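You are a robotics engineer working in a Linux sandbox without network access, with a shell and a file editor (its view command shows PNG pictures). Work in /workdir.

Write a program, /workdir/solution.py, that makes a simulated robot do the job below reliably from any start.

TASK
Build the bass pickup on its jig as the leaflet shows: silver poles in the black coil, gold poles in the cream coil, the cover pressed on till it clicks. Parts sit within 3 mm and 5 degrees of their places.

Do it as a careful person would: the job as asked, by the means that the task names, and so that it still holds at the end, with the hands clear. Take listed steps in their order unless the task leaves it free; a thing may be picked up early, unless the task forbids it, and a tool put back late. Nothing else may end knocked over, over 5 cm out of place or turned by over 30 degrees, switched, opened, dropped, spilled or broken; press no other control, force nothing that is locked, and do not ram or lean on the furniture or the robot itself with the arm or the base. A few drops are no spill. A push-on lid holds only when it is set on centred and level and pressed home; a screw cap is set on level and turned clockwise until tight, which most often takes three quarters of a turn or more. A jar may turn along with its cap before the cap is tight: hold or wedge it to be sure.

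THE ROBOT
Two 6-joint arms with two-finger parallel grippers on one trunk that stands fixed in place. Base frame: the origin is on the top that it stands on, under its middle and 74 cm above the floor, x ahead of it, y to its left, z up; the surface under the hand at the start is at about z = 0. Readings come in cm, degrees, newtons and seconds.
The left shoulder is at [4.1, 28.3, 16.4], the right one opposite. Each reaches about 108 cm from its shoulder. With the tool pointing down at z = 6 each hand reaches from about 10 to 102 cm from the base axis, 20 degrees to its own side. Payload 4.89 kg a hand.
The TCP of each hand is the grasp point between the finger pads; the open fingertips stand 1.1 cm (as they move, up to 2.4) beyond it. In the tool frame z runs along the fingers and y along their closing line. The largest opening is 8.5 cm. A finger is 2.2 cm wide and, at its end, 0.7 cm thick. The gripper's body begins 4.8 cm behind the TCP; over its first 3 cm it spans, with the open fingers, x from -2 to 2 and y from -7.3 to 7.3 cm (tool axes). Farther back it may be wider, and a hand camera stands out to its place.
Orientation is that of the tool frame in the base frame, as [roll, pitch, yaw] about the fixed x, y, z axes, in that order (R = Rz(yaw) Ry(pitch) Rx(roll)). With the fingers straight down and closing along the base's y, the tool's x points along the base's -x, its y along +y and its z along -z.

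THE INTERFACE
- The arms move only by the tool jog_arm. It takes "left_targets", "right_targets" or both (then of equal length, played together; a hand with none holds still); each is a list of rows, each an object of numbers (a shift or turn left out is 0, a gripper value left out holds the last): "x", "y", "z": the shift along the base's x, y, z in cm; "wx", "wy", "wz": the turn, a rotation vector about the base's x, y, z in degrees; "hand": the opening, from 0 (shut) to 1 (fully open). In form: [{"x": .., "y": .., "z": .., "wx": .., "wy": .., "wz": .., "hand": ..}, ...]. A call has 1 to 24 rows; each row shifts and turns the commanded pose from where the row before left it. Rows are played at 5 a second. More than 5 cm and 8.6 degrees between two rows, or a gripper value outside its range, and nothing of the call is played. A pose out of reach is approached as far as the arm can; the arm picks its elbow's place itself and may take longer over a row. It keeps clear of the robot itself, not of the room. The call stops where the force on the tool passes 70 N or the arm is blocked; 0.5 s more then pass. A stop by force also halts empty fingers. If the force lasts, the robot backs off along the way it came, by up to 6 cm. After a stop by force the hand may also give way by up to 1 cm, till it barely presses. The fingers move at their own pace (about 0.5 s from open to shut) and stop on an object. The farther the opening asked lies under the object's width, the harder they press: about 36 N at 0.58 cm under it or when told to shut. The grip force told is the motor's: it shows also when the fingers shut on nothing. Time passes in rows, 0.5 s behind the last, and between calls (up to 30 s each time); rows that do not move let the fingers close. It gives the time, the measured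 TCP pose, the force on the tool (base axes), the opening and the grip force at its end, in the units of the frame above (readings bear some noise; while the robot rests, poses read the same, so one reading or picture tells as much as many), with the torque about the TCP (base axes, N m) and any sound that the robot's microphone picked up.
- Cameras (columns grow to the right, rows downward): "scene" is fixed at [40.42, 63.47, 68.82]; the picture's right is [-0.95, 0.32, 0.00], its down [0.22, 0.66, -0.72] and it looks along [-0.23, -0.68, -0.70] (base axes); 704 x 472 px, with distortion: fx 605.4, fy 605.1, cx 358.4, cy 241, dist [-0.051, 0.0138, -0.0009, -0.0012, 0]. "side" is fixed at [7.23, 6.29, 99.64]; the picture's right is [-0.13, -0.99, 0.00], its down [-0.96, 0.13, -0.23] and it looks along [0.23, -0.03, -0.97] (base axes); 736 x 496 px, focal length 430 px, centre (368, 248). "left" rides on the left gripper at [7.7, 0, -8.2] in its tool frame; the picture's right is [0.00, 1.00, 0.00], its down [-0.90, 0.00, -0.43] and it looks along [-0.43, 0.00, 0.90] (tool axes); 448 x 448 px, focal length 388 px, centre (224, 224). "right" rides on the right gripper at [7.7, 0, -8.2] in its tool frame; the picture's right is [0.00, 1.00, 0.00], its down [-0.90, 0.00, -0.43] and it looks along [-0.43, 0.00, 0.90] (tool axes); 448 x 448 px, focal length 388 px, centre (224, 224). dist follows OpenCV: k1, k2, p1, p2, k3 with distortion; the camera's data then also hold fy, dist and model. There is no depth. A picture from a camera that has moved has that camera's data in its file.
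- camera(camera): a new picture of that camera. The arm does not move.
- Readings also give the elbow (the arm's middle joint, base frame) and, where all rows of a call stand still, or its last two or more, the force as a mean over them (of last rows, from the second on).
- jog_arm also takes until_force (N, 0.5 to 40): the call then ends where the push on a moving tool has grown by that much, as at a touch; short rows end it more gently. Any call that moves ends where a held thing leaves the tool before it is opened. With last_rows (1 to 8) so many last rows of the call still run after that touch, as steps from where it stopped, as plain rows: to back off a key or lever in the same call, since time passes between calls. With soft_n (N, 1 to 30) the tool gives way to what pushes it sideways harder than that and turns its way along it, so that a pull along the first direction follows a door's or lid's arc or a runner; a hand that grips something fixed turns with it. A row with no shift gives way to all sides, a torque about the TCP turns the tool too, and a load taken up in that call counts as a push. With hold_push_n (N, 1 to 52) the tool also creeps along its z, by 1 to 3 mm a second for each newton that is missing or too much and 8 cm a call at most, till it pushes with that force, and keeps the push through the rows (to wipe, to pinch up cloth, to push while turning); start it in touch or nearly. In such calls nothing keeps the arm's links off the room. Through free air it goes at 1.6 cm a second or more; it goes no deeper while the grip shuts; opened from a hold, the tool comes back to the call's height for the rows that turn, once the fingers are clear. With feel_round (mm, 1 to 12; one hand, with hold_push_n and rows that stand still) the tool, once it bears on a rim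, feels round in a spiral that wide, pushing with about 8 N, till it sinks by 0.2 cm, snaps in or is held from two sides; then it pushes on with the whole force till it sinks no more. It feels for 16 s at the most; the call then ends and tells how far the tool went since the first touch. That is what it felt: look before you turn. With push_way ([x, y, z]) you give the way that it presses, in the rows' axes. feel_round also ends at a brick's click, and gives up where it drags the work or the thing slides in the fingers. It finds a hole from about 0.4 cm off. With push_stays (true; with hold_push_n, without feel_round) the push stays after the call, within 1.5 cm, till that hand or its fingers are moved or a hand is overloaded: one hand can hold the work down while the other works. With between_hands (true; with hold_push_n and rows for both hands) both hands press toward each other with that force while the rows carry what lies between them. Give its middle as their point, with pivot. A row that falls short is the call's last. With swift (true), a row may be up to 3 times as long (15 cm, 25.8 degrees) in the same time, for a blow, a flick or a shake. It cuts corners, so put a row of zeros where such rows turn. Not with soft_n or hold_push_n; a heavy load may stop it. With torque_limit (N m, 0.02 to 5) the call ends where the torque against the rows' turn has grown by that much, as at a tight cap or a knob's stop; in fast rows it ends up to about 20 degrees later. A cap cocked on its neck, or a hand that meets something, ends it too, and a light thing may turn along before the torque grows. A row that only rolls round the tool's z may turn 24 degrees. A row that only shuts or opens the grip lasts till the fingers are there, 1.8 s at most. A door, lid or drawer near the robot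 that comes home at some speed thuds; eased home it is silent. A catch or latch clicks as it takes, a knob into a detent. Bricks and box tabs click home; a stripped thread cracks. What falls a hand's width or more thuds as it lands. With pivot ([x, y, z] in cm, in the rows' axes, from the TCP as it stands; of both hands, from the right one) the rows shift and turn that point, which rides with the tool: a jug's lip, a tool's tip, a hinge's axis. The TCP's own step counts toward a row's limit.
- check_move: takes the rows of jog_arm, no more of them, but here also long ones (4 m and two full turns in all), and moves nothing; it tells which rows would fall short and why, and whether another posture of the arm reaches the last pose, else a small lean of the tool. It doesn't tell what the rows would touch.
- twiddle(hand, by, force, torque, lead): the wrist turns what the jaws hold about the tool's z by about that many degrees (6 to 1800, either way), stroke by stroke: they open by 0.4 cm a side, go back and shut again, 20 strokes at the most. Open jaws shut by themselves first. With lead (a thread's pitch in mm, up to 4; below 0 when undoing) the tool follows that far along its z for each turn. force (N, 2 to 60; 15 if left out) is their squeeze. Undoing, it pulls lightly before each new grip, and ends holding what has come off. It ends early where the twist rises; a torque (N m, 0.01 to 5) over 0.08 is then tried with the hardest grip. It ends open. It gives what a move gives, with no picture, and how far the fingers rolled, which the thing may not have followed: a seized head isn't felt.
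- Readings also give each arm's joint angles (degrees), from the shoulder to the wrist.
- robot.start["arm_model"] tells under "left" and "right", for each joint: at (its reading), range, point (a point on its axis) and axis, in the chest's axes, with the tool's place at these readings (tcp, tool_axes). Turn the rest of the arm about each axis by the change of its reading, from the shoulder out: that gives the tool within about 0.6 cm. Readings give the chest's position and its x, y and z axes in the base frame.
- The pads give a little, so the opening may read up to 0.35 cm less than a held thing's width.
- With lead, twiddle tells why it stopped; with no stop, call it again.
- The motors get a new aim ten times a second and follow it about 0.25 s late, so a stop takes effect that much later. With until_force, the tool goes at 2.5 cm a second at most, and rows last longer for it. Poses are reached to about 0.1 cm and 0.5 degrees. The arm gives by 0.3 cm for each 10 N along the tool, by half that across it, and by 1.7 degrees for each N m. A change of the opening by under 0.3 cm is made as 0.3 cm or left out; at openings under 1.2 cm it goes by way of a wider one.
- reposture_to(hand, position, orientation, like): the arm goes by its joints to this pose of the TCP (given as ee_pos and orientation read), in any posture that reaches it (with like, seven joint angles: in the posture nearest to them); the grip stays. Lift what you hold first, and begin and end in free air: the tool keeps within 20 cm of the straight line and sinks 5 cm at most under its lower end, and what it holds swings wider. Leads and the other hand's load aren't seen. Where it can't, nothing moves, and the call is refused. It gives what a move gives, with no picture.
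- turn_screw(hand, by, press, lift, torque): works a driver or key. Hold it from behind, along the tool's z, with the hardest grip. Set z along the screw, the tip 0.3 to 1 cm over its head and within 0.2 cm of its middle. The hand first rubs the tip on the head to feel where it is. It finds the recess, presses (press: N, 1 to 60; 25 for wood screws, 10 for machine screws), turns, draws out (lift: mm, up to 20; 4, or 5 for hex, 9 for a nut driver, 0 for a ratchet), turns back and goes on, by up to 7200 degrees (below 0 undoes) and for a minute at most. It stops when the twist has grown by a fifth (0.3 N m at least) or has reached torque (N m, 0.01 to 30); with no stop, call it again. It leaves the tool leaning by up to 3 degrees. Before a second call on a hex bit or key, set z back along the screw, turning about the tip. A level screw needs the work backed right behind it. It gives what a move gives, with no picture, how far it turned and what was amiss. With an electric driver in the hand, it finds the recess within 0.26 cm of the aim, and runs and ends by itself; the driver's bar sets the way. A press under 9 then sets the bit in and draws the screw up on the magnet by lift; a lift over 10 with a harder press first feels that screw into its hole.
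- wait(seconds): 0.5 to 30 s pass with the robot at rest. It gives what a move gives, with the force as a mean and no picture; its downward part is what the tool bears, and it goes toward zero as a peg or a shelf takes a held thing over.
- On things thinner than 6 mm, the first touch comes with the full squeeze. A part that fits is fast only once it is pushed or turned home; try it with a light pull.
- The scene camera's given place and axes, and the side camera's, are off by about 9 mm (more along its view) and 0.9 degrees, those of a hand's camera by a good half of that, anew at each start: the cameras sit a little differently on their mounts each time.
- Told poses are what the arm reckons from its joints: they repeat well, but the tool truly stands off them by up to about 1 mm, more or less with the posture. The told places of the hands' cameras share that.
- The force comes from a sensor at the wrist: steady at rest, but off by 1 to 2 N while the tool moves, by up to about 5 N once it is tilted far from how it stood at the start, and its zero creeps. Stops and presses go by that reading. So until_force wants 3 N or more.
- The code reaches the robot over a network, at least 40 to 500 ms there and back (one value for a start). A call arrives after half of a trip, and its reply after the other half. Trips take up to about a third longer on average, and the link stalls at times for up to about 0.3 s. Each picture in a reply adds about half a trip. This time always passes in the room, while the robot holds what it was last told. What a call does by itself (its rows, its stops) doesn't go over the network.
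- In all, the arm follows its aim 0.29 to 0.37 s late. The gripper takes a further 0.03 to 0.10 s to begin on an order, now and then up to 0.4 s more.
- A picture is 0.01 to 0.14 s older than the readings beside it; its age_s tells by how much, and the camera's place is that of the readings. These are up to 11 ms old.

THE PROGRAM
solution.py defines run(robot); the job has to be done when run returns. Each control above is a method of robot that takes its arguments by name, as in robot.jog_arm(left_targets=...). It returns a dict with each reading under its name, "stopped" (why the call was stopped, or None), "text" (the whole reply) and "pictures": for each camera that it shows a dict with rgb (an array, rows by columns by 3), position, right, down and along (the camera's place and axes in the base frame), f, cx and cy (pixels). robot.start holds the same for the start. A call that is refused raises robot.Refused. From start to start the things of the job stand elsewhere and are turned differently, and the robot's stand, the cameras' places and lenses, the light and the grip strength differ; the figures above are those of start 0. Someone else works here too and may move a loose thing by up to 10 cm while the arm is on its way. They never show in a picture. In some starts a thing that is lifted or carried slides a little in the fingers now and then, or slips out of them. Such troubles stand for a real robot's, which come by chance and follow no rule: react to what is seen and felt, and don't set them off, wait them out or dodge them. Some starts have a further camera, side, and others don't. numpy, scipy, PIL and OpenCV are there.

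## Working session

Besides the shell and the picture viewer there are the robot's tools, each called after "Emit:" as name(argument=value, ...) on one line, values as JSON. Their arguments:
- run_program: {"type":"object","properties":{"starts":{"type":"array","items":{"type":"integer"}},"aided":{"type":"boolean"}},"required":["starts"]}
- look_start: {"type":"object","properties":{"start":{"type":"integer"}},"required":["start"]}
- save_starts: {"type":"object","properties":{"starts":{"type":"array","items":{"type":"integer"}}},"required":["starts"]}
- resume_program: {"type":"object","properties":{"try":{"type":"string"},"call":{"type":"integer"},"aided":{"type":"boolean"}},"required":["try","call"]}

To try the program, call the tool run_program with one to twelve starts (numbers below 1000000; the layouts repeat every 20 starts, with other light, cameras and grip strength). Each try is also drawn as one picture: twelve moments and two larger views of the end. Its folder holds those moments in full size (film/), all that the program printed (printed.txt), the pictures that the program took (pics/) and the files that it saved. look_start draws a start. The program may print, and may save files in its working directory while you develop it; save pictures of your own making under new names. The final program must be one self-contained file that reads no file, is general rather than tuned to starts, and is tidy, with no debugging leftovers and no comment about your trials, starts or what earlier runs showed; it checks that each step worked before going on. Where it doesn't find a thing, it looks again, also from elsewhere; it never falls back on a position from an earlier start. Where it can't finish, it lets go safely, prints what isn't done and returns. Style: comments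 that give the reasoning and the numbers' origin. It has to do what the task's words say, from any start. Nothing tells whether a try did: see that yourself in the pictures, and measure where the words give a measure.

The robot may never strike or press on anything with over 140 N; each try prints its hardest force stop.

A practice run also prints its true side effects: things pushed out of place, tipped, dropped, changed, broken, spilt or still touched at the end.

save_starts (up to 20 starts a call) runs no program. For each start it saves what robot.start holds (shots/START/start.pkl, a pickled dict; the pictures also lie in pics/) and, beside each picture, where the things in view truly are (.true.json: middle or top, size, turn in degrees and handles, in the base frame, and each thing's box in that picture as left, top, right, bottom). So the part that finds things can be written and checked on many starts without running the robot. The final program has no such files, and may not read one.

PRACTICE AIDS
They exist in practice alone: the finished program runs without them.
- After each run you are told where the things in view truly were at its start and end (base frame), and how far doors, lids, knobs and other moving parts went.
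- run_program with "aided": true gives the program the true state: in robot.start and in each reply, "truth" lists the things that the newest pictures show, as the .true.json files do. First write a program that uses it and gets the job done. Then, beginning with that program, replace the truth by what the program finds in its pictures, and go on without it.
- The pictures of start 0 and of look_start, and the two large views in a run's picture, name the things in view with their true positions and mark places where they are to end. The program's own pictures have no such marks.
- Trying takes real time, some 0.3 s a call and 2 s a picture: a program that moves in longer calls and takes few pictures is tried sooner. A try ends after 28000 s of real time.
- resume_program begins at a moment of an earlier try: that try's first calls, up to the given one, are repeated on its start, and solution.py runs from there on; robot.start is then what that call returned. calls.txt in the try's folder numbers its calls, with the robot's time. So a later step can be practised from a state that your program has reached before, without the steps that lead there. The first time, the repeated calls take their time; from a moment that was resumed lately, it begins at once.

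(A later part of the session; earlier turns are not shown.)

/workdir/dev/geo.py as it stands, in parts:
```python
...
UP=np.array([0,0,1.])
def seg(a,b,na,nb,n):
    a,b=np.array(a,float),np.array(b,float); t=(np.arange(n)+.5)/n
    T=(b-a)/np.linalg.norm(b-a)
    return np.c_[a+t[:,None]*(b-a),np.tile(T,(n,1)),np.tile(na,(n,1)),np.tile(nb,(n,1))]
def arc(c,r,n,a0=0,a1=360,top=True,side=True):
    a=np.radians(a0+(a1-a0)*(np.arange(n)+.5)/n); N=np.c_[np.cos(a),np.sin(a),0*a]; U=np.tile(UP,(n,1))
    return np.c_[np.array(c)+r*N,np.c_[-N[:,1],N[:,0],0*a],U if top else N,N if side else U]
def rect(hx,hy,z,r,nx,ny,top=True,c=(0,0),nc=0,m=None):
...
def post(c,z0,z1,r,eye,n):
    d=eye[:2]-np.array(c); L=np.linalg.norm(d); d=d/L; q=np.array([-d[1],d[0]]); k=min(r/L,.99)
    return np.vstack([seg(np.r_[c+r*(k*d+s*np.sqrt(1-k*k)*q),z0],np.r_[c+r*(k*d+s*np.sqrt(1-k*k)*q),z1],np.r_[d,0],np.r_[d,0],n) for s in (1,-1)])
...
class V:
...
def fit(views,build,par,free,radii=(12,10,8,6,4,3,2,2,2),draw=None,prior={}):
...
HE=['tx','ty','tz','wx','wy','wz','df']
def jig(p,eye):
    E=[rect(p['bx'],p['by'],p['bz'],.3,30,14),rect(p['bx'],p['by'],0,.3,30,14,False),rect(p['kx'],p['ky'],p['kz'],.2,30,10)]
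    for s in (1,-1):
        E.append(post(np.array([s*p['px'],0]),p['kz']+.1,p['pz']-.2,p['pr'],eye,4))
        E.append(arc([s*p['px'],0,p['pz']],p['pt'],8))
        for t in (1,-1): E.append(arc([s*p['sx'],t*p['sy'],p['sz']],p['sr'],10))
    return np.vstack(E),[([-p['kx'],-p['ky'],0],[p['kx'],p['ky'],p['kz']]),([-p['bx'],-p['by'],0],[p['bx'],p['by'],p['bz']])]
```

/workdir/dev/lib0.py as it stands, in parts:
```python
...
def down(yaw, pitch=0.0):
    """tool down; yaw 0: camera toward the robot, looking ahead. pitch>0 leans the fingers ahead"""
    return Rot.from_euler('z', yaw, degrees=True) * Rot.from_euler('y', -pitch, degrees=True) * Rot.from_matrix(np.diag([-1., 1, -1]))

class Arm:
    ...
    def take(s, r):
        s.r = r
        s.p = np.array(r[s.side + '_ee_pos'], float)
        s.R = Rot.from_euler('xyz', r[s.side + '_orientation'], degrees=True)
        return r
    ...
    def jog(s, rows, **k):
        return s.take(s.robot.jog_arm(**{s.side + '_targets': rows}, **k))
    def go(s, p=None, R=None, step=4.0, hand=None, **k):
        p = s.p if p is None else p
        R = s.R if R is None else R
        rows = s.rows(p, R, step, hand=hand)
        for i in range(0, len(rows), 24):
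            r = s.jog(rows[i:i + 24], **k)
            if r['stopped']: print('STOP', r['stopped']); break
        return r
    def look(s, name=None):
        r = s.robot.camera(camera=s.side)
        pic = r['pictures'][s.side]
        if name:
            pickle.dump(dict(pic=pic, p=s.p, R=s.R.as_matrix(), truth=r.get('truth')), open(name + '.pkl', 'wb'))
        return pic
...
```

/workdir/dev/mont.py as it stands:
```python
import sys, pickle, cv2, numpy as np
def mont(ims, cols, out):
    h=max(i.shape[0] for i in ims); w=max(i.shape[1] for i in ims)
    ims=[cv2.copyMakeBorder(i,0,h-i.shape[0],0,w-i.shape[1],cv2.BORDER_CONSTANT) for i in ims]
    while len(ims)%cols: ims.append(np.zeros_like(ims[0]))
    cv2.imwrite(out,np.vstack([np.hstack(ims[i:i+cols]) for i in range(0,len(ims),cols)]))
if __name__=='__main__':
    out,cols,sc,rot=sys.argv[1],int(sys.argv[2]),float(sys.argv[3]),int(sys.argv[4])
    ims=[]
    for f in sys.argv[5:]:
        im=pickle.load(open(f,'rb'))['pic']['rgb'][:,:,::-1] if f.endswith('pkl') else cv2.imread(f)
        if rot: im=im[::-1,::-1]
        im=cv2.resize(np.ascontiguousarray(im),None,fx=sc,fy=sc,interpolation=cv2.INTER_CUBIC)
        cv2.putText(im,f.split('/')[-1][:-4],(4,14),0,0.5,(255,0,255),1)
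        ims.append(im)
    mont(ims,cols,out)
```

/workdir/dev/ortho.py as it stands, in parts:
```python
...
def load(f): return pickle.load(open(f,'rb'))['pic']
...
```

View /workdir/view/a.png

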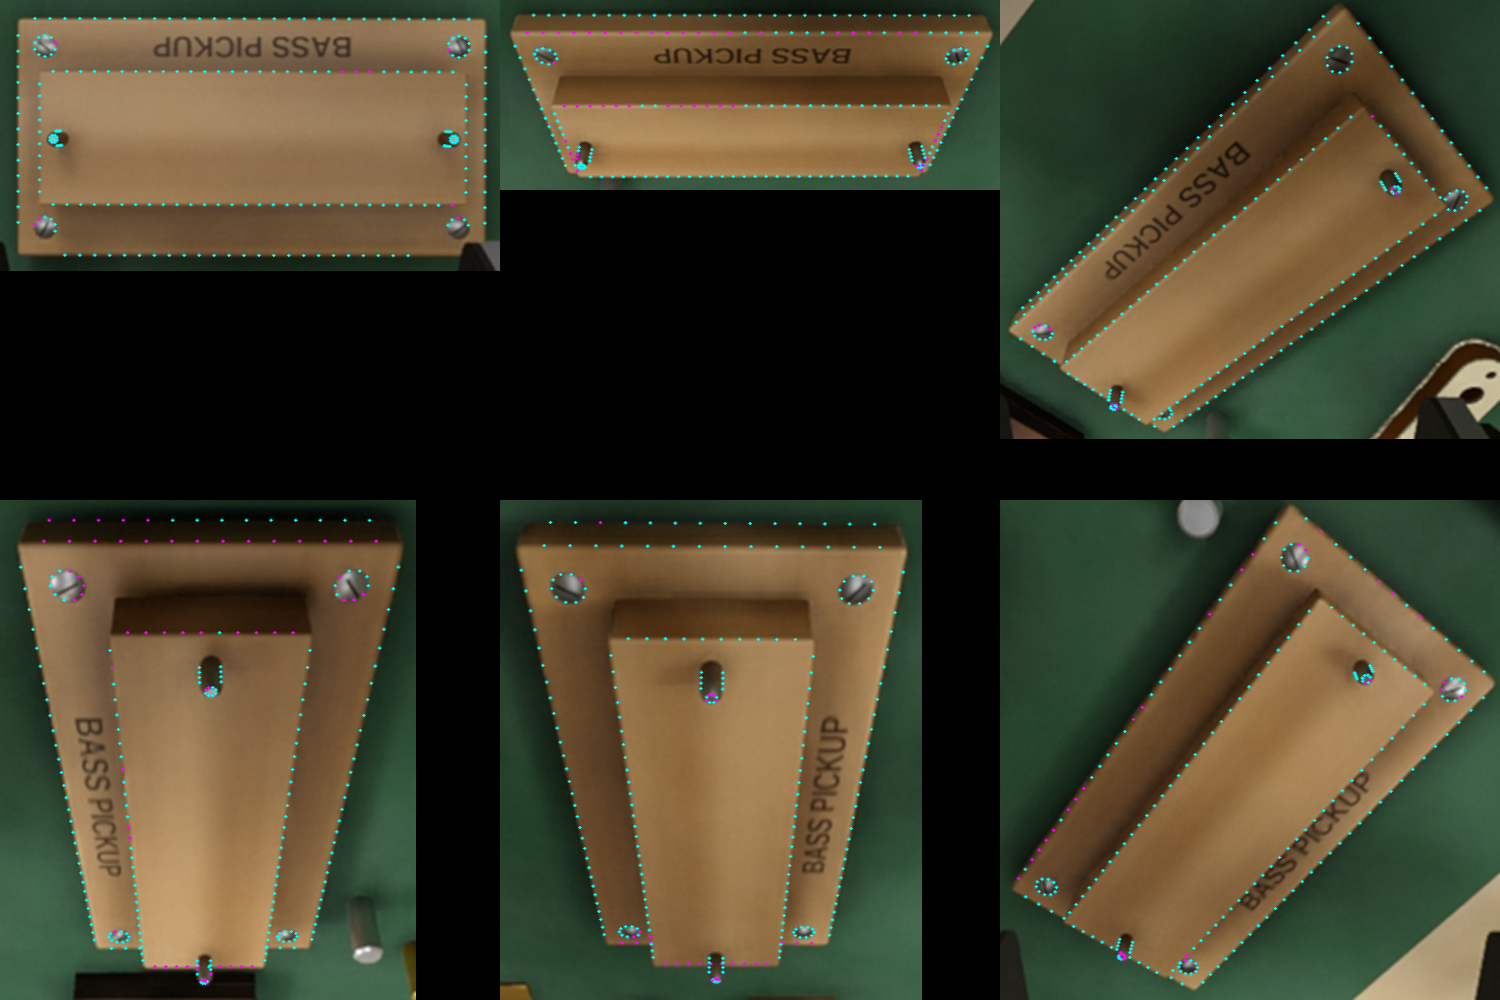

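```bash
cd /workdir/dev; cat > m2.py <<'E'
from geo import *
R='/workdir/runs/003_start5/'
jp=pickle.load(open('jigpar.pkl','rb')); H={k:jp[k] for k in HE}
def plate(p,eye):
    t=p['t']; E=[]
    for s in (1,-1):
        E.append(seg([-p['hx']+.3,s*p['hy'],t],[p['hx']-.3,s*p['hy'],t],UP,[0,s,0],30))
        for q in (1,-1):
            E.append(seg([s*p['hx'],q*(p['e0']+.15),t],[s*p['hx'],q*(p['hy']-.3),t],UP,[s,0,0],6))
            a=np.array([p['hx'],p['e0']]); b=np.array([p['ex'],p['e1']])
            E.append(seg(np.r_[(a+.1*(b-a))*[s,q],t],np.r_[(a+.8*(b-a))*[s,q],t],UP,[0,q,0],5))
            E.append(post(np.array([s*p['px'],q*p['py']]),t+.1,p['pz']-.2,p['pr'],eye,5))
            E.append(arc([s*p['px'],q*p['py'],p['pz']],p['pt'],6))
        E.append(seg([s*p['ex'],-.3,t],[s*p['ex'],.3,t],UP,[s,0,0],4))
        E.append(arc([s*p['ox'],0,t],p['or'],12,side=False))
        E.append(rect(p['rx'],p['rw'],p['rz'],0,24,2,c=(0,s*p['ry']),m=.06))
        E.append(rect(p['rx'],p['rw'],t,0,24,2,False,c=(0,s*p['ry']),m=.06))
        E.append(rect(p['aw'],p['ay'],p['az'],0,1,4,c=(s*p['ax'],0),m=.05))
        for q in (1,-1): E.append(rect(p['bl'],p['aw'],p['az'],0,3,1,c=(s*p['bx'],q*p['by']),m=.05))
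    return np.vstack(E),[([-p['rx'],s*p['ry']-p['rw'],0],[p['rx'],s*p['ry']+p['rw'],p['rz']]) for s in (1,-1)]
vs=[V(R+f'plate{k}.pkl') for k in (0,2,3,5,7,9,1,4,6,8)]
par=dict(x=35.2,y=20,z=0.04,yaw=-92,t=.15,hx=5.0,hy=2.75,ex=6.3,e0=.8,e1=.6,px=4.0,py=1.2,pz=1.5,pr=.15,pt=.07,ox=5.7,rx=3.5,rw=.17,rz=.7,ry=2.05,aw=.1,ay=.45,az=.3,ax=3.35,bx=1.9,by=.75,bl=.3,**{'or':.25},**H)
pose=['x','y','yaw']
par=fit(vs,plate,par,pose,radii=(6,4,3))
G=[k for k in par if k not in HE+['z']]
par=fit(vs,plate,par,G,radii=(4,3,3,2,2,2),draw='/workdir/view/a.png')
def coil(p,eye):
    E=[rect(p['hx'],p['hy'],p['h'],p['r'],24,2,nc=5),rect(p['hx'],p['hy'],0,p['r'],24,2,False,nc=5)]
    for k in (-1.5,-.5,.5,1.5): E.append(arc([k*p['pitch_'],0,p['h']],p['hr'],16,side=False))
    for s in (1,-1): E.append(arc([s*p['ox'],0,p['h']],p['or'],8,side=False))
    return np.vstack(E),[]
vs=[V(R+f'cream{k}.pkl') for k in range(5)]
par=dict(x=36.2,y=3,z=.04,yaw=-68,hx=4.6,hy=1.15,h=1.3,r=1.0,pitch_=1.9,hr=.48,ox=4.0,**{'or':.19},**H)
par=fit(vs,coil,par,pose,radii=(6,4,3)); par=fit(vs,coil,par,[k for k in par if k not in HE+['z']],radii=(4,3,2,2,2),draw='/workdir/view/b.png')
def cover(p,eye):
    E=[rect(p['hx'],p['hy'],p['h'],p['r'],24,12,nc=1),rect(p['hx'],p['hy'],0,p['r'],24,12,False)]
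    for k in (-1.5,-.5,.5,1.5):
        for s in (1,-1): E.append(arc([k*p['pitch_'],s*p['oy'],p['h']],p['hr'],12,side=False))
    return np.vstack(E),[]
vs=[V(R+f'cover{k}.pkl') for k in range(5)]
par=dict(x=38.3,y=-23.2,z=.04,yaw=127,hx=4.95,hy=2.7,h=2.2,r=.3,pitch_=1.9,hr=.55,oy=1.2,**H)
par=fit(vs,cover,par,pose,radii=(6,4,3)); par=fit(vs,cover,par,[k for k in par if k not in HE+['z']],radii=(4,3,2,2,2))
def pole(p,eye):
    return np.vstack([arc([0,0,p['h']],p['rt'],20,side=False),post(np.zeros(2),.2,p['h']-.2,p['r'],eye,12),arc([0,0,0.05],p['r'],20,top=False)]),[]
vs=[V(R+f'{k}.pkl') for k in ('gold0','gold1','plate0','plate2','plate8','plate5','cream4','plate3')]
par=dict(x=36.4,y=11.5,z=.04,yaw=0,h=2.2,r=.47,rt=.42,**H)
par=fit(vs,pole,par,['x','y'],radii=(6,4,3)); par=fit(vs,pole,par,['x','y','h','r','rt'],radii=(3,2,2,2),draw='/workdir/view/c.png')
def box(p,eye): return np.vstack([rect(p['hx'],p['hy'],p['h'],.1,24,6),rect(p['hx'],p['hy'],p['h0'],.1,24,6,False)]),[]
vs=[V(R+f'{k}.pkl') for k in ('plate0','plate1','plate2','plate3','plate4','plate7','plate8','magnet3')]
par=dict(x=28.6,y=19.7,z=.04,yaw=-119,h=1.6,h0=1.0,hx=3.2,hy=.6,**H)
par=fit(vs,box,par,pose,radii=(6,4,3)); par=fit(vs,box,par,pose+['h','h0','hx','hy'],radii=(3,2,2,2))
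def rack(p,eye): return np.vstack([rect(p['hx'],p['hy'],p['h'],.2,24,12)]+[arc([k*p['px'],s*p['py'],p['h']],p['r'],12,side=False) for k in (-1.5,-.5,.5,1.5) for s in (1,-1)]),[]
vs=[V(R+f'rack{k}.pkl') for k in range(3)]
par=dict(x=23.3,y=-14.5,z=.04,yaw=-90,h=1.4,hx=6.6,hy=3.5,px=3.4,py=2.1,r=.52,**H)
par=fit(vs,rack,par,[k for k in par if k not in HE+['z']],radii=(6,4,3,2,2,2))
def rest(p,eye): return np.vstack([rect(p['w'],p['hy'],p['h'],0.05,2,8,c=(s*p['cx'],0)) for s in (1,-1)]),[]
vs=[V(R+f'prest{k}.pkl') for k in range(3)]
par=dict(x=21.8,y=19.5,z=.04,yaw=-90,h=1.4,w=.3,hy=1.8,cx=3.0,**H)
par=fit(vs,rest,par,[k for k in par if k not in HE+['z']],radii=(8,6,4,3,2,2,2))
E
time python3 m2.py; cd ..; grep -h -o '{"name": "\(plate rest\|pole rack\|magnet rest\)"[^}]*}' shots/{6,2,8}/pics/000_scene.true.json
```

```text
med 0.592 n 3662 {'x': 35.26, 'y': 20.074, 'yaw': -91.587}
med 0.305 n 3660 {'x': 35.259, 'y': 20.064, 'yaw': -91.639, 't': 0.116, 'hx': 5.049, 'hy': 2.752, 'ex': 6.302, 'e0': 0.801, 'e1': 0.6, 'px': 4.006, 'py': 1.205, 'pz': 1.374, 'pr': 0.17, 'pt': 0.061, 'ox': 5.709, 'rx': 3.595, 'rw': 0.168, 'rz': 0.702, 'ry': 2.079, 'aw': 0.06, 'ay': 0.462, 'az': 0.346, 'ax': 3.355, 'bx': 1.92, 'by': 0.744, 'bl': 0.259, 'or': 0.226}
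med 0.552 n 865 {'x': 36.299, 'y': 3.099, 'yaw': -68.081}
med 0.307 n 866 {'x': 36.313, 'y': 3.111, 'yaw': -68.063, 'hx': 4.616, 'hy': 1.166, 'h': 1.239, 'r': 0.92, 'pitch_': 1.905, 'hr': 0.455, 'ox': 4.01, 'or': 0.174}
med 1.15 n 933 {'x': 38.416, 'y': -23.072, 'yaw': 126.966}
med 0.302 n 961 {'x': 38.451, 'y': -23.093, 'yaw': 126.861, 'hx': 4.9, 'hy': 2.67, 'h': 2.071, 'r': 0.36, 'pitch_': 1.899, 'hr': 0.521, 'oy': 1.198}
med 0.606 n 384 {'x': 36.437, 'y': 11.593}
med 0.456 n 377 {'x': 36.449, 'y': 11.581, 'h': 2.129, 'r': 0.459, 'rt': 0.414}
med 0.76 n 607 {'x': 28.65, 'y': 19.674, 'yaw': -118.901}
med 0.332 n 612 {'x': 28.675, 'y': 19.73, 'yaw': -118.943, 'h': 1.494, 'h0': 0.955, 'hx': 3.175, 'hy': 0.577}
med 0.254 n 498 {'x': 23.405, 'y': -14.434, 'yaw': -89.972, 'h': 1.234, 'hx': 6.693, 'hy': 3.594, 'px': 3.4, 'py': 2.1, 'r': 0.511}
med 0.151 n 120 {'x': 21.861, 'y': 19.529, 'yaw': -89.894, 'h': 1.281, 'w': 0.3047, 'hy': 1.806, 'cx': 3.008}
{"name": "magnet rest", "centre": [41.9, 21.4, 0.5], "size": [5.0, 2.6, 1.0], "yaw": -69.0, "tilt": 0, "foot_top_z": [0.0, 1.0], "box": [277, 359, 303, 390]}
{"name": "plate rest", "centre": [34.4, 18.6, 0.7], "size": [6.6, 3.6, 1.4], "yaw": -69.0, "tilt": 0, "foot_top_z": [0.0, 1.4], "box": [325, 339, 359, 375]}
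{"name": "pole rack", "centre": [23.3, -14.5, 0.7], "size": [13.4, 7.2, 1.3], "yaw": -90.0, "tilt": 0, "foot_top_z": [0.0, 1.3], "box": [286, 371, 353, 458]}
{"name": "magnet rest", "centre": [39.8, 15.6, 0.5], "size": [5.0, 2.6, 1.0], "yaw": -126.0, "tilt": 0, "foot_top_z": [0.0, 1.0], "box": [274, 204, 291, 220]}
{"name": "plate rest", "centre": [33.3, 20.2, 0.7], "size": [6.6, 3.6, 1.4], "yaw": -126.0, "tilt": 0, "foot_top_z": [0.0, 1.4], "box": [255, 223, 280, 244]}
real	0m4.611s
user	0m5.344s
sys	0m0.088s
```

View /workdir/view/a.png

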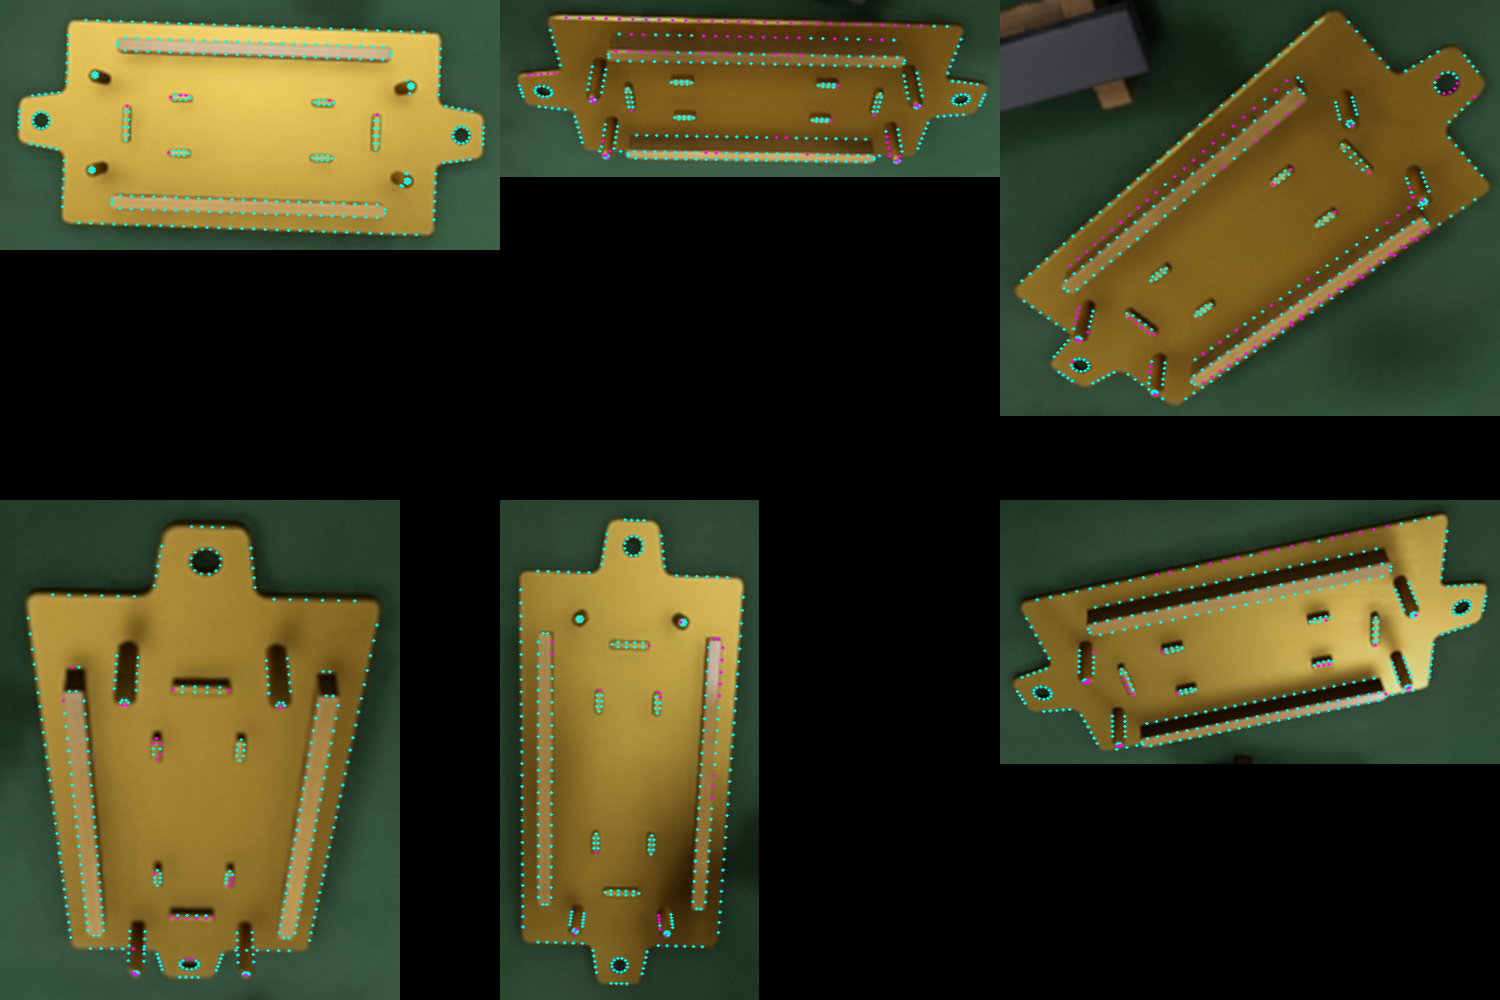

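```bash
cd /workdir
cat > dev/exp3.py <<'E'
def run(robot):
    L = Arm(robot, 'left'); Rr = Arm(robot, 'right')
    Rr.go([30, -45, 28]); L.go([30, 15, 28])
    def chk(A, p, yaw, pitch=0, via=None):
        R = down(yaw, pitch)
        rows = [dict(wz=yaw / 2), dict(wz=yaw / 2)]
        w = (R * down(yaw).inv()).as_rotvec(degrees=True)
        hi = np.array(p) - R.apply([0, 0, 10])
        d = hi - A.p
        rows.append(dict(x=d[0], y=d[1], z=d[2], wx=w[0], wy=w[1], wz=w[2]))
        d = np.array(p) - hi
        rows.append(dict(x=d[0], y=d[1], z=d[2], hand=0.25))
        rows = [{k: float(v) for k, v in r.items()} for r in rows]
        r = robot.check_move(**{A.side + '_targets': rows})
        print(A.side, p, yaw, pitch, [k for k in r if k not in ('text',)], r['text'][:700])
    chk(L, [25, 3, 4], -90); chk(L, [7.9, -1.1, 3.7], -90); chk(L, [7.9, -1.1, 3.7], -180); chk(L, [7.9, -1.1, 3.7], -180, 20); chk(L, [2, 16.8, 3.2], -127); chk(L, [25, 3, 4], 150)
    r = robot.camera(camera='left'); print(list(r))
    # settling
    L.take(robot.wait(seconds=1)); p0 = L.p.copy(); print('p0', p0)
    L.jog([dict(x=-4.)] * 2); print(L.p - p0, L.r['t'])
    L.jog([dict()]); print(L.p - p0, L.r['t'])
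    L.jog([dict()]); print(L.p - p0, L.r['t'])
    L.jog([dict(x=4.)] * 2); print(L.p - p0, L.r['t'])
    L.jog([dict(x=-4.)] * 2); print(L.p - p0, L.r['t'])
    L.jog([dict(x=4.)] * 2 + [dict()] * 2); print(L.p - p0, L.r['t'])
    L.jog([dict(x=.03)]); print(L.p - p0, L.r['t'])
    L.take(robot.wait(seconds=1)); print(L.p - p0, L.r['t'])
    # fingertip reach: touch the bare table
    L.go([25, -27, 8], down(-90))
    L.go([35, -14, 8], down(0))
    for h in (1.0, .75, .53, .27, .14, 0):
        L.go([35, -14, 3.2], hand=h); L.jog([dict()] * 2)
        f0 = L.r['left_force']
        L.jog([dict(z=-.15)] * 16, until_force=4)
        print(h, L.r['left_finger_gap'], L.p, f0, L.r['left_force'], L.r['stopped'])
        L.take(robot.wait(seconds=.5)); print('   ', L.p, L.r['left_force'])
    print(L.r['text'])
    L.go([35, -14, 15], hand=.25); L.go([25, 10, 15], down(0), hand=.25)
    for k, (yaw, h) in enumerate([(90, .25), (0, .25), (90, .65), (90, 0)]):
        L.go([25, 10, 15], down(yaw), hand=h); L.jog([dict()] * 3)
        Rr.go([25, -30, 20], down(90, 30)); Rr.go([25, -12, 17], down(90, 62)); Rr.jog([dict()] * 3)
        Rr.look(f'grip{k}'); print(L.p, L.R.as_matrix().round(2).tolist(), Rr.p)
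        L.look(f'own{k}')
E
cat dev/lib0.py dev/exp3.py > solution.py
```

```text
(no output)
```

Emit:
run_program(starts=[5])

```text
start 5: the program ran to its end; ended at 96 s after 74 calls; force stops 0; side effects: none; picture: runs/004_start5/film.png
truly, at the start (base frame, cm): base plate middle [35.2, 20.0, 0.8], turned -92.0 degrees; bar magnet middle [28.6, 19.7, 1.3], turned -119.0 degrees; black coil middle [8.3, 20.3, 0.7], turned 2.0 degrees; silver pole piece middle [29.7, -23.5, 1.1], turned 126.0 degrees; silver pole piece middle [30.2, -3.0, 1.1], turned -150.0 degrees; silver pole piece middle [12.0, 1.1, 1.1], turned -118.0 degrees; silver pole piece middle [41.5, 1.8, 1.1], turned 140.0 degrees; cream coil middle [36.2, 3.0, 0.7], turned -68.0 degrees; gold pole piece middle [36.4, 11.5, 1.1], turned 99.0 degrees; gold pole piece middle [38.9, -5.3, 1.1], turned -12.0 degrees; gold pole piece middle [32.8, -5.9, 1.1], turned 156.0 degrees; gold pole piece middle [8.0, -5.1, 1.1], turned 147.0 degrees; bass cover middle [38.3, -23.2, 1.1], turned 127.0 degrees; leaflet middle [56.2, -2.9, 13.3], turned -91.0 degrees; magnet rest middle [28.6, 19.7, 0.5], turned -119.0 degrees
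truly, at the end (base frame, cm): base plate middle [35.2, 20.0, 0.8], turned -92.0 degrees; bar magnet middle [28.6, 19.7, 1.3], turned -119.0 degrees; black coil middle [8.3, 20.3, 0.7], turned 2.0 degrees; silver pole piece middle [29.7, -23.5, 1.1], turned 126.0 degrees; silver pole piece middle [30.2, -3.0, 1.1], turned -150.0 degrees; silver pole piece middle [12.0, 1.1, 1.1], turned -118.0 degrees; silver pole piece middle [41.5, 1.8, 1.1], turned 140.0 degrees; cream coil middle [36.2, 3.0, 0.7], turned -68.0 degrees; gold pole piece middle [36.4, 11.5, 1.1], turned 99.0 degrees; gold pole piece middle [38.9, -5.3, 1.1], turned -12.0 degrees; gold pole piece middle [32.8, -5.9, 1.1], turned 156.0 degrees; gold pole piece middle [8.0, -5.1, 1.1], turned 147.0 degrees; bass cover middle [39.3, -23.1, 1.1], turned 129.0 degrees; plate rest middle [21.8, 19.5, 0.7], turned -90.0 degrees; magnet rest middle [28.6, 19.7, 0.5], turned -119.0 degrees; pole rack middle [23.3, -14.5, 0.7], turned -90.0 degrees
] [-0.2, -1.2, 0.2] [-0.2, -0.5, 1.3] stopped in row 12 (left hand): the force on the tool changed by as much as was asked; the commanded pose now lies on the row's line, as far along as the tool got
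    [ 34.98 -13.99   1.82] [0.1, -0.3, 0.8]
0.53 4.56 [ 34.96 -13.98   2.18] [-0.3, -0.8, -0.8] [-0.3, -0.9, 1.4] stopped in row 9 (left hand): the force on the tool changed by as much as was asked; the commanded pose now lies on the row's line, as far along as the tool got
    [ 34.96 -13.98   2.18] [-0.1, -0.6, 1.0]
0.27 2.24 [ 35.04 -13.98   2.43] [0.1, -0.7, -0.2] [0.2, -0.3, 0.2] stopped in row 9 (left hand): the force on the tool changed by as much as was asked; the commanded pose now lies on the row's line, as far along as the tool got
    [ 35.03 -13.98   2.43] [0.1, -0.6, 0.4]
0.14 1.16 [ 34.97 -14.04   2.44] [0.5, -0.4, -1.0] [-0.4, -1.1, 0.5] stopped in row 8 (left hand): the force on the tool changed by as much as was asked; the commanded pose now lies on the row's line, as far along as the tool got
    [ 34.96 -14.04   2.45] [-0.4, -1.0, 0.4]
0 0.0 [ 35.04 -13.98   2.41] [-0.3, -1.2, -0.4] [0.2, -0.2, 0.9] stopped in row 8 (left hand): the force on the tool changed by as much as was asked; the commanded pose now lies on the row's line, as far along as the tool got
    [ 35.04 -13.98   2.41] [-0.6, -0.2, 0.5]
t: 59.2
left_ee_pos: [35.04, -13.98, 2.41]
left_orientation: [-179.9, 0.1, 179.8]
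left_force: [-0.6, -0.2, 0.5]
left_mean force: [-0.15, -0.24, 0.32]
left_ft_torque: [0.01, -0.06, 0.03]
left_finger_gap: 0.0
left_grip_force: 23.8
left_joint angles: [50.3, 31.6, 0.0, 100.0, 131.7, 90.0, 50.1]
left_elbow: [19.68, 24.42, 52.59]
right_ee_pos: [29.96, -44.96, 28.0]
right_orientation: [-180.0, -0.1, -179.9]
right_force: [0.9, 0.6, -0.3]
right_mean force: [0.91, 0.62, -0.38]
right_ft_torque: [-0.07, 0.15, -0.01]
right_finger_gap: 8.52
right_grip_force: 0.0
right_joint angles: [-40.7, -42.7, 0.0, 126.0, 83.2, 90.1, -40.7]
right_elbow: [-15.4, -22.7, 47.71]
chest position: [0.0, 0.0, 16.43]
chest axes: [[1.0, 0.0, 0.0], [0.0, 1.0, 0.0], [0.0, 0.0, 1.0]]
[25.1  10.06 14.97] [[-0.01, -1.0, -0.01], [-1.0, 0.01, 0.0], [-0.0, 0.01, -1.0]] [ 28.36 -39.97  25.3 ]
[24.92  9.97 14.96] [[-1.0, -0.0, -0.0], [-0.0, 1.0, 0.0], [0.0, 0.0, -1.0]] [ 28.23 -39.7   25.21]
[25.08  9.94 14.97] [[-0.0, -1.0, 0.0], [-1.0, 0.0, -0.0], [0.0, -0.0, -1.0]] [ 28.21 -39.53  25.13]
[24.98 10.04 14.99] [[0.0, -1.0, -0.0], [-1.0, -0.0, -0.0], [0.0, 0.0, -1.0]] [ 28.21 -39.53  25.13]
```

```bash
cd /workdir; head -c 5000 runs/004_start5/printed.txt | cut -c1-900; python3 dev/mont.py view/a.png 4 0.8 1 runs/004_start5/own{0,2,3}.pkl runs/004_start5/grip0.pkl
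```

```text
left [25, 3, 4] -90 0 ['stopped', 'every row is in reach', 'pictures'] every row is in reach
left [7.9, -1.1, 3.7] -90 0 ['stopped', 'left hand would fall short', 'pictures'] left hand would fall short: row 4 (row 4: the arm would meet the robot's body; short by 8.5 cm and 0.0 degrees; no clear posture reaches the last pose from here)
left [7.9, -1.1, 3.7] -180 0 ['stopped', 'every row is in reach', 'pictures'] every row is in reach
left [7.9, -1.1, 3.7] -180 20 ['stopped', 'every row is in reach', 'pictures'] every row is in reach
left [2, 16.8, 3.2] -127 0 ['stopped', 'every row is in reach', 'pictures'] every row is in reach
left [25, 3, 4] 150 0 ['stopped', 'left hand would fall short', 'pictures'] left hand would fall short: row 3, 4 (row 3: joint 6 at its end (1 is at the shoulder); short by 18.9 cm and 1.0 degrees; another posture of the arm reaches the last pose)
['stopped', 'text', 'taken', 'pictures']
p0 [29.98 15.04 28.01]
[-7.99  0.    0.01] 8.5
[-7.97 -0.02  0.01] 9.5
[-7.97 -0.01  0.01] 10.6
[ 0.02  0.02 -0.01] 11.8
[-8.03 -0.01  0.06] 13.0
[ 0.01  0.   -0.03] 14.6
[ 0.    0.   -0.03] 15.6
[ 0.    0.   -0.03] 17.2
1.0 8.52 [ 35.03 -14.06   3.21] [0.3, -0.6, 0.7] [0.1, 0.4, 2.1] stopped in row 4 (left hand): the force on the tool changed by as much as was asked; the commanded pose now lies on the row's line, as far along as the tool got
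    [ 35.03 -14.06   3.21] [0.0, 0.1, 2.3]
0.75 6.44 [ 34.98 -13.99   1.82] [-0.2, -1.2, 0.2] [-0.2, -0.5, 1.3] stopped in row 12 (left hand): the force on the tool changed by as much as was asked; the commanded pose now lies on the row's line, as far along as the tool got
    [ 34.98 -13.99   1.82] [0.1, -0.3, 0.8]
0.53 4.56 [ 34.96 -13.98   2.18] [-0.3, -0.8, -0.8] [-0.3, -0.9, 1.4] stopped in row 9 (left hand): the force on the tool changed by as much as was asked; the commanded pose now lies on the row's line, as far along as the tool got
    [ 34.96 -13.98   2.18] [-0.1, -0.6, 1.0]
0.27 2.24 [ 35.04 -13.98   2.43] [0.1, -0.7, -0.2] [0.2, -0.3, 0.2] stopped in row 9 (left hand): the force on the tool changed by as much as was asked; the commanded pose now lies on the row's line, as far along as the tool got
    [ 35.03 -13.98   2.43] [0.1, -0.6, 0.4]
0.14 1.16 [ 34.97 -14.04   2.44] [0.5, -0.4, -1.0] [-0.4, -1.1, 0.5] stopped in row 8 (left hand): the force on the tool changed by as much as was asked; the commanded pose now lies on the row's line, as far along as the tool got
    [ 34.96 -14.04   2.45] [-0.4, -1.0, 0.4]
0 0.0 [ 35.04 -13.98   2.41] [-0.3, -1.2, -0.4] [0.2, -0.2, 0.9] stopped in row 8 (left hand): the force on the tool changed by as much as was asked; the commanded pose now lies on the row's line, as far along as the tool got
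    [ 35.04 -13.98   2.41] [-0.6, -0.2, 0.5]
t: 59.2
left_ee_pos: [35.04, -13.98, 2.41]
left_orientation: [-179.9, 0.1, 179.8]
left_force: [-0.6, -0.2, 0.5]
left_mean force: [-0.15, -0.24, 0.32]
left_ft_torque: [0.01, -0.06, 0.03]
left_finger_gap: 0.0
left_grip_force: 23.8
left_joint angles: [50.3, 31.6, 0.0, 100.0, 131.7, 90.0, 50.1]
left_elbow: [19.68, 24.42, 52.59]
right_ee_pos: [29.96, -44.96, 28.0]
right_orientation: [-180.0, -0.1, -179.9]
right_force: [0.9, 0.6, -0.3]
right_mean force: [0.91, 0.62, -0.38]
right_ft_torque: [-0.07, 0.15, -0.01]
right_finger_gap: 8.52
right_grip_force: 0.0
right_joint angles: [-40.7, -42.7, 0.0, 126.0, 83.2, 90.1, -40.7]
right_elbow: [-15.4, -22.7, 47.71]
chest position: [0.0, 0.0, 16.43]
chest axes: [[1.0, 0.0, 0.0], [0.0, 1.0, 0.0], [0.0, 0.0, 1.0]]
[25.1  10.06 14.97] [[-0.01, -1.0, -0.01], [-1.0, 0.01, 0.0], [-0.0, 0.01, -1.0]] [ 28.36 -39.97  25.3 ]
[24.92  9.97 14.96] [[-1.0, -0.0, -0.0], [-0.0, 1.0, 0.0], [0.0, 0.0, -1.0]] [ 28.23 -39.7   25.21]
[25.08  9.94 14.97] [[-0.0, -1.0, 0.0], [-1.0, 0.0, -0.0], [0.0, -0.0, -1.0]] [ 28.21 -39.53  25.13]
[24.98 10.04 14.99] [[0.0, -1.0, -0.0], [-1.0, -0.0, -0.0], [0.0, 0.0, -1.0]] [ 28.21 -39.53  25.13]
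```

View /workdir/view/a.png

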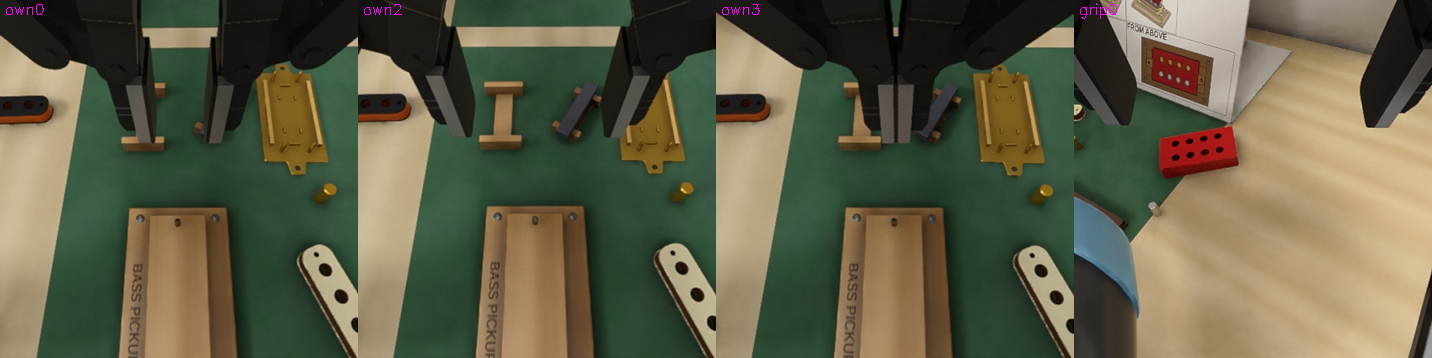

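```bash
cd /workdir; cat > dev/exp4.py <<'E'
def run(robot):
    L = Arm(robot, 'left'); Rr = Arm(robot, 'right')
    Rr.go([30, -45, 28]); L.go([30, 15, 28]); L.go([25, 3, 9], down(-90))
    L.take(robot.wait(seconds=1)); p0 = L.p.copy(); R0 = L.R; print('p0', p0)
    c = np.zeros(3)
    def step(d, n=1, z=0, **k):
        nonlocal c
        c = c + np.array(d) * n
        L.jog([dict(x=float(d[0]), y=float(d[1]), z=float(d[2]))] * n + [dict()] * z, **k)
        print(np.array(d), n, 'cmd', c.round(2), 'err', (L.p - p0 - c).round(2), (L.R * R0.inv()).as_rotvec(degrees=True).round(1), L.r['left_force'])
    for d in ([.03, 0, 0],) * 5 + ([-.03, 0, 0],) * 5 + ([0, .03, 0],) * 4 + ([0, -.06, 0],) * 3 + ([.1, 0, 0], [-.1, 0, 0], [0, 0, .1], [0, 0, -.1], [0, 0, -.1]):
        step(d)
    step([0, 0, 1], 2); step([0, 0, 0], 2); step([0, 0, -1], 2); step([0, 0, 0], 2); step([0, 0, -.15], 8); step([0, 0, .15], 8); step([0, 0, -.15], 8, until_force=6); step([0, 0, 1.2])
    step([3, 0, 0]); step([-3, 0, 0]); step([0, 3, 0]); step([0, -3, 0]); step([0, 0, 0], 5); step([0, 0, -.15], 8)
    for w in (.2, .2, .2, -.2, -.2, -.2):
        L.jog([dict(wz=w)]); print(w, (L.p - p0 - c).round(2), (L.R * R0.inv()).as_rotvec(degrees=True).round(1))
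    for k in range(3):
        pic = L.look(); print(L.R.inv().apply(pic['position'] - L.p), pic['position'], pic['along'], pic['age_s'])
E
cat dev/lib0.py dev/exp4.py > solution.py
```

```text
(no output)
```

Emit:
run_program(starts=[5], aided=true)

```text
start 5: the program ran to its end; ended at 60 s after 49 calls; force stops 0; side effects: none; picture: runs/005_start5/film.png
truly, at the start (base frame, cm): base plate middle [35.2, 20.0, 0.8], turned -92.0 degrees; bar magnet middle [28.6, 19.7, 1.3], turned -119.0 degrees; black coil middle [8.3, 20.3, 0.7], turned 2.0 degrees; silver pole piece middle [29.7, -23.5, 1.1], turned 126.0 degrees; silver pole piece middle [30.2, -3.0, 1.1], turned -150.0 degrees; silver pole piece middle [12.0, 1.1, 1.1], turned -118.0 degrees; silver pole piece middle [41.5, 1.8, 1.1], turned 140.0 degrees; cream coil middle [36.2, 3.0, 0.7], turned -68.0 degrees; gold pole piece middle [36.4, 11.5, 1.1], turned 99.0 degrees; gold pole piece middle [38.9, -5.3, 1.1], turned -12.0 degrees; gold pole piece middle [32.8, -5.9, 1.1], turned 156.0 degrees; gold pole piece middle [8.0, -5.1, 1.1], turned 147.0 degrees; bass cover middle [38.3, -23.2, 1.1], turned 127.0 degrees; leaflet middle [56.2, -2.9, 13.3], turned -91.0 degrees; magnet rest middle [28.6, 19.7, 0.5], turned -119.0 degrees
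truly, at the end (base frame, cm): base plate middle [35.2, 20.0, 0.8], turned -92.0 degrees; bar magnet middle [28.6, 19.7, 1.3], turned -119.0 degrees; black coil middle [8.3, 20.3, 0.7], turned 2.0 degrees; silver pole piece middle [29.7, -23.5, 1.1], turned 126.0 degrees; silver pole piece middle [30.2, -3.0, 1.1], turned -150.0 degrees; silver pole piece middle [12.0, 1.1, 1.1], turned -118.0 degrees; silver pole piece middle [41.5, 1.8, 1.1], turned 140.0 degrees; cream coil middle [36.2, 3.0, 0.7], turned -68.0 degrees; gold pole piece middle [36.4, 11.5, 1.1], turned 99.0 degrees; gold pole piece middle [38.9, -5.3, 1.1], turned -12.0 degrees; gold pole piece middle [32.8, -5.9, 1.1], turned 156.0 degrees; gold pole piece middle [8.0, -5.1, 1.1], turned 147.0 degrees; bass cover middle [38.3, -23.2, 1.1], turned 127.0 degrees; plate rest middle [21.8, 19.5, 0.7], turned -90.0 degrees; magnet rest middle [28.6, 19.7, 0.5], turned -119.0 degrees; pole rack middle [23.3, -14.5, 0.7], turned -90.0 degrees
05 -0.03 -0.01] [0. 0. 0.] [0.3, -0.6, 0.4]
[ 0.   -0.06  0.  ] 1 cmd [ 0.   -0.06  0.  ] err [-0.05  0.03 -0.01] [0. 0. 0.] [0.0, -0.6, 0.2]
[0.1 0.  0. ] 1 cmd [ 0.1  -0.06  0.  ] err [-0.06  0.02 -0.02] [0. 0. 0.] [0.2, -0.2, -0.4]
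[-0.1  0.   0. ] 1 cmd [ 0.   -0.06  0.  ] err [ 0.04  0.03 -0.03] [0. 0. 0.] [0.0, -0.3, -0.5]
[0.  0.  0.1] 1 cmd [ 0.   -0.06  0.1 ] err [-0.05  0.03  0.03] [0. 0. 0.] [0.2, -0.5, -0.9]
[ 0.   0.  -0.1] 1 cmd [ 0.   -0.06  0.  ] err [-0.04  0.04  0.05] [0. 0. 0.] [-0.2, -0.5, -0.2]
[ 0.   0.  -0.1] 1 cmd [ 0.   -0.06 -0.1 ] err [-0.04  0.02  0.06] [0. 0. 0.] [-0.5, -0.7, 0.4]
[0 0 1] 2 cmd [ 0.   -0.06  1.9 ] err [-0.06 -0.01 -0.  ] [0. 0. 0.] [-0.1, -0.7, -0.1]
[0 0 0] 2 cmd [ 0.   -0.06  1.9 ] err [-0.06 -0.   -0.  ] [0. 0. 0.] [0.0, -0.4, -0.1]
[ 0  0 -1] 2 cmd [ 0.   -0.06 -0.1 ] err [-0.06 -0.    0.02] [0. 0. 0.] [-0.4, -1.2, 0.6]
[0 0 0] 2 cmd [ 0.   -0.06 -0.1 ] err [-0.07  0.01  0.01] [0. 0. 0.] [-0.6, -0.7, 0.4]
[ 0.    0.   -0.15] 8 cmd [ 0.   -0.06 -1.3 ] err [-0.02  0.01 -0.01] [0. 0. 0.] [-0.7, -1.0, 0.7]
[0.   0.   0.15] 8 cmd [ 0.   -0.06 -0.1 ] err [ 0.01 -0.    0.01] [0. 0. 0.] [-0.8, -0.2, -0.7]
[ 0.    0.   -0.15] 8 cmd [ 0.   -0.06 -1.3 ] err [-0.02  0.03  0.02] [0. 0. 0.] [-0.3, -1.1, 0.3]
[0.  0.  1.2] 1 cmd [ 0.   -0.06 -0.1 ] err [-0.04 -0.    0.05] [-0.1  0.   0. ] [0.3, -0.5, -1.0]
[3 0 0] 1 cmd [ 3.   -0.06 -0.1 ] err [-0.07 -0.05  0.06] [ 0.   0.1 -0.1] [-0.9, -0.6, -0.1]
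[-3  0  0] 1 cmd [ 0.   -0.06 -0.1 ] err [ 0.02 -0.    0.03] [-0.  -0.1 -0. ] [0.0, -0.5, -0.3]
[0 3 0] 1 cmd [ 0.    2.94 -0.1 ] err [-0.03 -0.03  0.01] [-0.1  0.   0. ] [-0.4, -0.8, -0.6]
[ 0 -3  0] 1 cmd [ 0.   -0.06 -0.1 ] err [-0.04 -0.02  0.05] [ 0.1 -0.   0. ] [-0.4, -0.4, -0.5]
[0 0 0] 5 cmd [ 0.   -0.06 -0.1 ] err [-0.05 -0.02  0.04] [0. 0. 0.] [-0.1, -0.3, -0.6]
[ 0.    0.   -0.15] 8 cmd [ 0.   -0.06 -1.3 ] err [-0.03 -0.01  0.03] [0. 0. 0.] [-0.1, -1.1, 0.5]
0.2 [-0.03 -0.01  0.04] [0. 0. 0.]
0.2 [-0.03 -0.01  0.03] [ 0.  -0.   0.5]
0.2 [-0.03 -0.01  0.03] [ 0.  -0.   0.5]
-0.2 [-0.03 -0.01  0.03] [ 0.  -0.   0.5]
-0.2 [-0.03 -0.01  0.04] [ 0.  -0.   0.5]
-0.2 [-0.03 -0.01  0.03] [0. 0. 0.]
[ 7.73259089e+00  6.57839440e-03 -8.10962360e+00] [25.1  10.54 15.93] [ 5.000e-04 -4.254e-01 -9.050e-01] 0.049
[ 7.73259089e+00  6.57839440e-03 -8.10962360e+00] [25.1  10.54 15.93] [ 5.000e-04 -4.254e-01 -9.050e-01] 0.03
[ 7.73259089e+00  6.57839440e-03 -8.10962360e+00] [25.1  10.54 15.93] [ 5.000e-04 -4.254e-01 -9.050e-01] 0.043
```

```bash
cd /workdir; cat runs/005_start5/printed.txt | head -22
```

```text
p0 [25.11  2.92  9.05]
[0.03 0.   0.  ] 1 cmd [0.03 0.   0.  ] err [-0.03  0.    0.  ] [0. 0. 0.] [-0.1, -0.1, 0.0]
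[0.03 0.   0.  ] 1 cmd [0.06 0.   0.  ] err [-0.06  0.    0.  ] [0. 0. 0.] [0.1, 0.0, -0.1]
[0.03 0.   0.  ] 1 cmd [0.09 0.   0.  ] err [-0.09  0.   -0.01] [0. 0. 0.] [0.1, 0.0, 0.3]
[0.03 0.   0.  ] 1 cmd [0.12 0.   0.  ] err [-0.02 -0.02  0.  ] [0. 0. 0.] [0.0, 0.1, 0.3]
[0.03 0.   0.  ] 1 cmd [0.15 0.   0.  ] err [-0.05 -0.02  0.  ] [0. 0. 0.] [-0.1, -0.1, 0.4]
[-0.03  0.    0.  ] 1 cmd [0.12 0.   0.  ] err [-0.02 -0.02  0.  ] [0. 0. 0.] [-0.1, -0.2, 0.1]
[-0.03  0.    0.  ] 1 cmd [0.09 0.   0.  ] err [ 0.01 -0.02  0.  ] [0. 0. 0.] [0.3, 0.1, 0.0]
[-0.03  0.    0.  ] 1 cmd [0.06 0.   0.  ] err [-0.05 -0.01  0.  ] [0. 0. 0.] [0.9, -0.4, 0.2]
[-0.03  0.    0.  ] 1 cmd [0.03 0.   0.  ] err [-0.02 -0.01  0.  ] [0. 0. 0.] [0.8, -0.3, 0.0]
[-0.03  0.    0.  ] 1 cmd [0. 0. 0.] err [ 0.01 -0.01  0.  ] [0. 0. 0.] [0.4, -0.4, 0.2]
[0.   0.03 0.  ] 1 cmd [0.   0.03 0.  ] err [ 0.01 -0.04  0.  ] [0. 0. 0.] [0.6, 0.1, -0.3]
[0.   0.03 0.  ] 1 cmd [0.   0.06 0.  ] err [ 0.01 -0.07  0.  ] [0. 0. 0.] [0.9, 0.1, -0.1]
[0.   0.03 0.  ] 1 cmd [0.   0.09 0.  ] err [-0.06 -0.    0.  ] [0. 0. 0.] [0.7, -0.3, -0.1]
[0.   0.03 0.  ] 1 cmd [0.   0.12 0.  ] err [-0.06 -0.04  0.  ] [0. 0. 0.] [1.0, -0.6, -0.3]
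[ 0.   -0.06  0.  ] 1 cmd [0.   0.06 0.  ] err [-0.06  0.02  0.  ] [0. 0. 0.] [0.6, -0.5, -0.7]
[ 0.   -0.06  0.  ] 1 cmd [0. 0. 0.] err [-0.05 -0.03 -0.01] [0. 0. 0.] [0.3, -0.6, 0.4]
[ 0.   -0.06  0.  ] 1 cmd [ 0.   -0.06  0.  ] err [-0.05  0.03 -0.01] [0. 0. 0.] [0.0, -0.6, 0.2]
[0.1 0.  0. ] 1 cmd [ 0.1  -0.06  0.  ] err [-0.06  0.02 -0.02] [0. 0. 0.] [0.2, -0.2, -0.4]
[-0.1  0.   0. ] 1 cmd [ 0.   -0.06  0.  ] err [ 0.04  0.03 -0.03] [0. 0. 0.] [0.0, -0.3, -0.5]
[0.  0.  0.1] 1 cmd [ 0.   -0.06  0.1 ] err [-0.05  0.03  0.03] [0. 0. 0.] [0.2, -0.5, -0.9]
[ 0.   0.  -0.1] 1 cmd [ 0.   -0.06  0.  ] err [-0.04  0.04  0.05] [0. 0. 0.] [-0.2, -0.5, -0.2]
```

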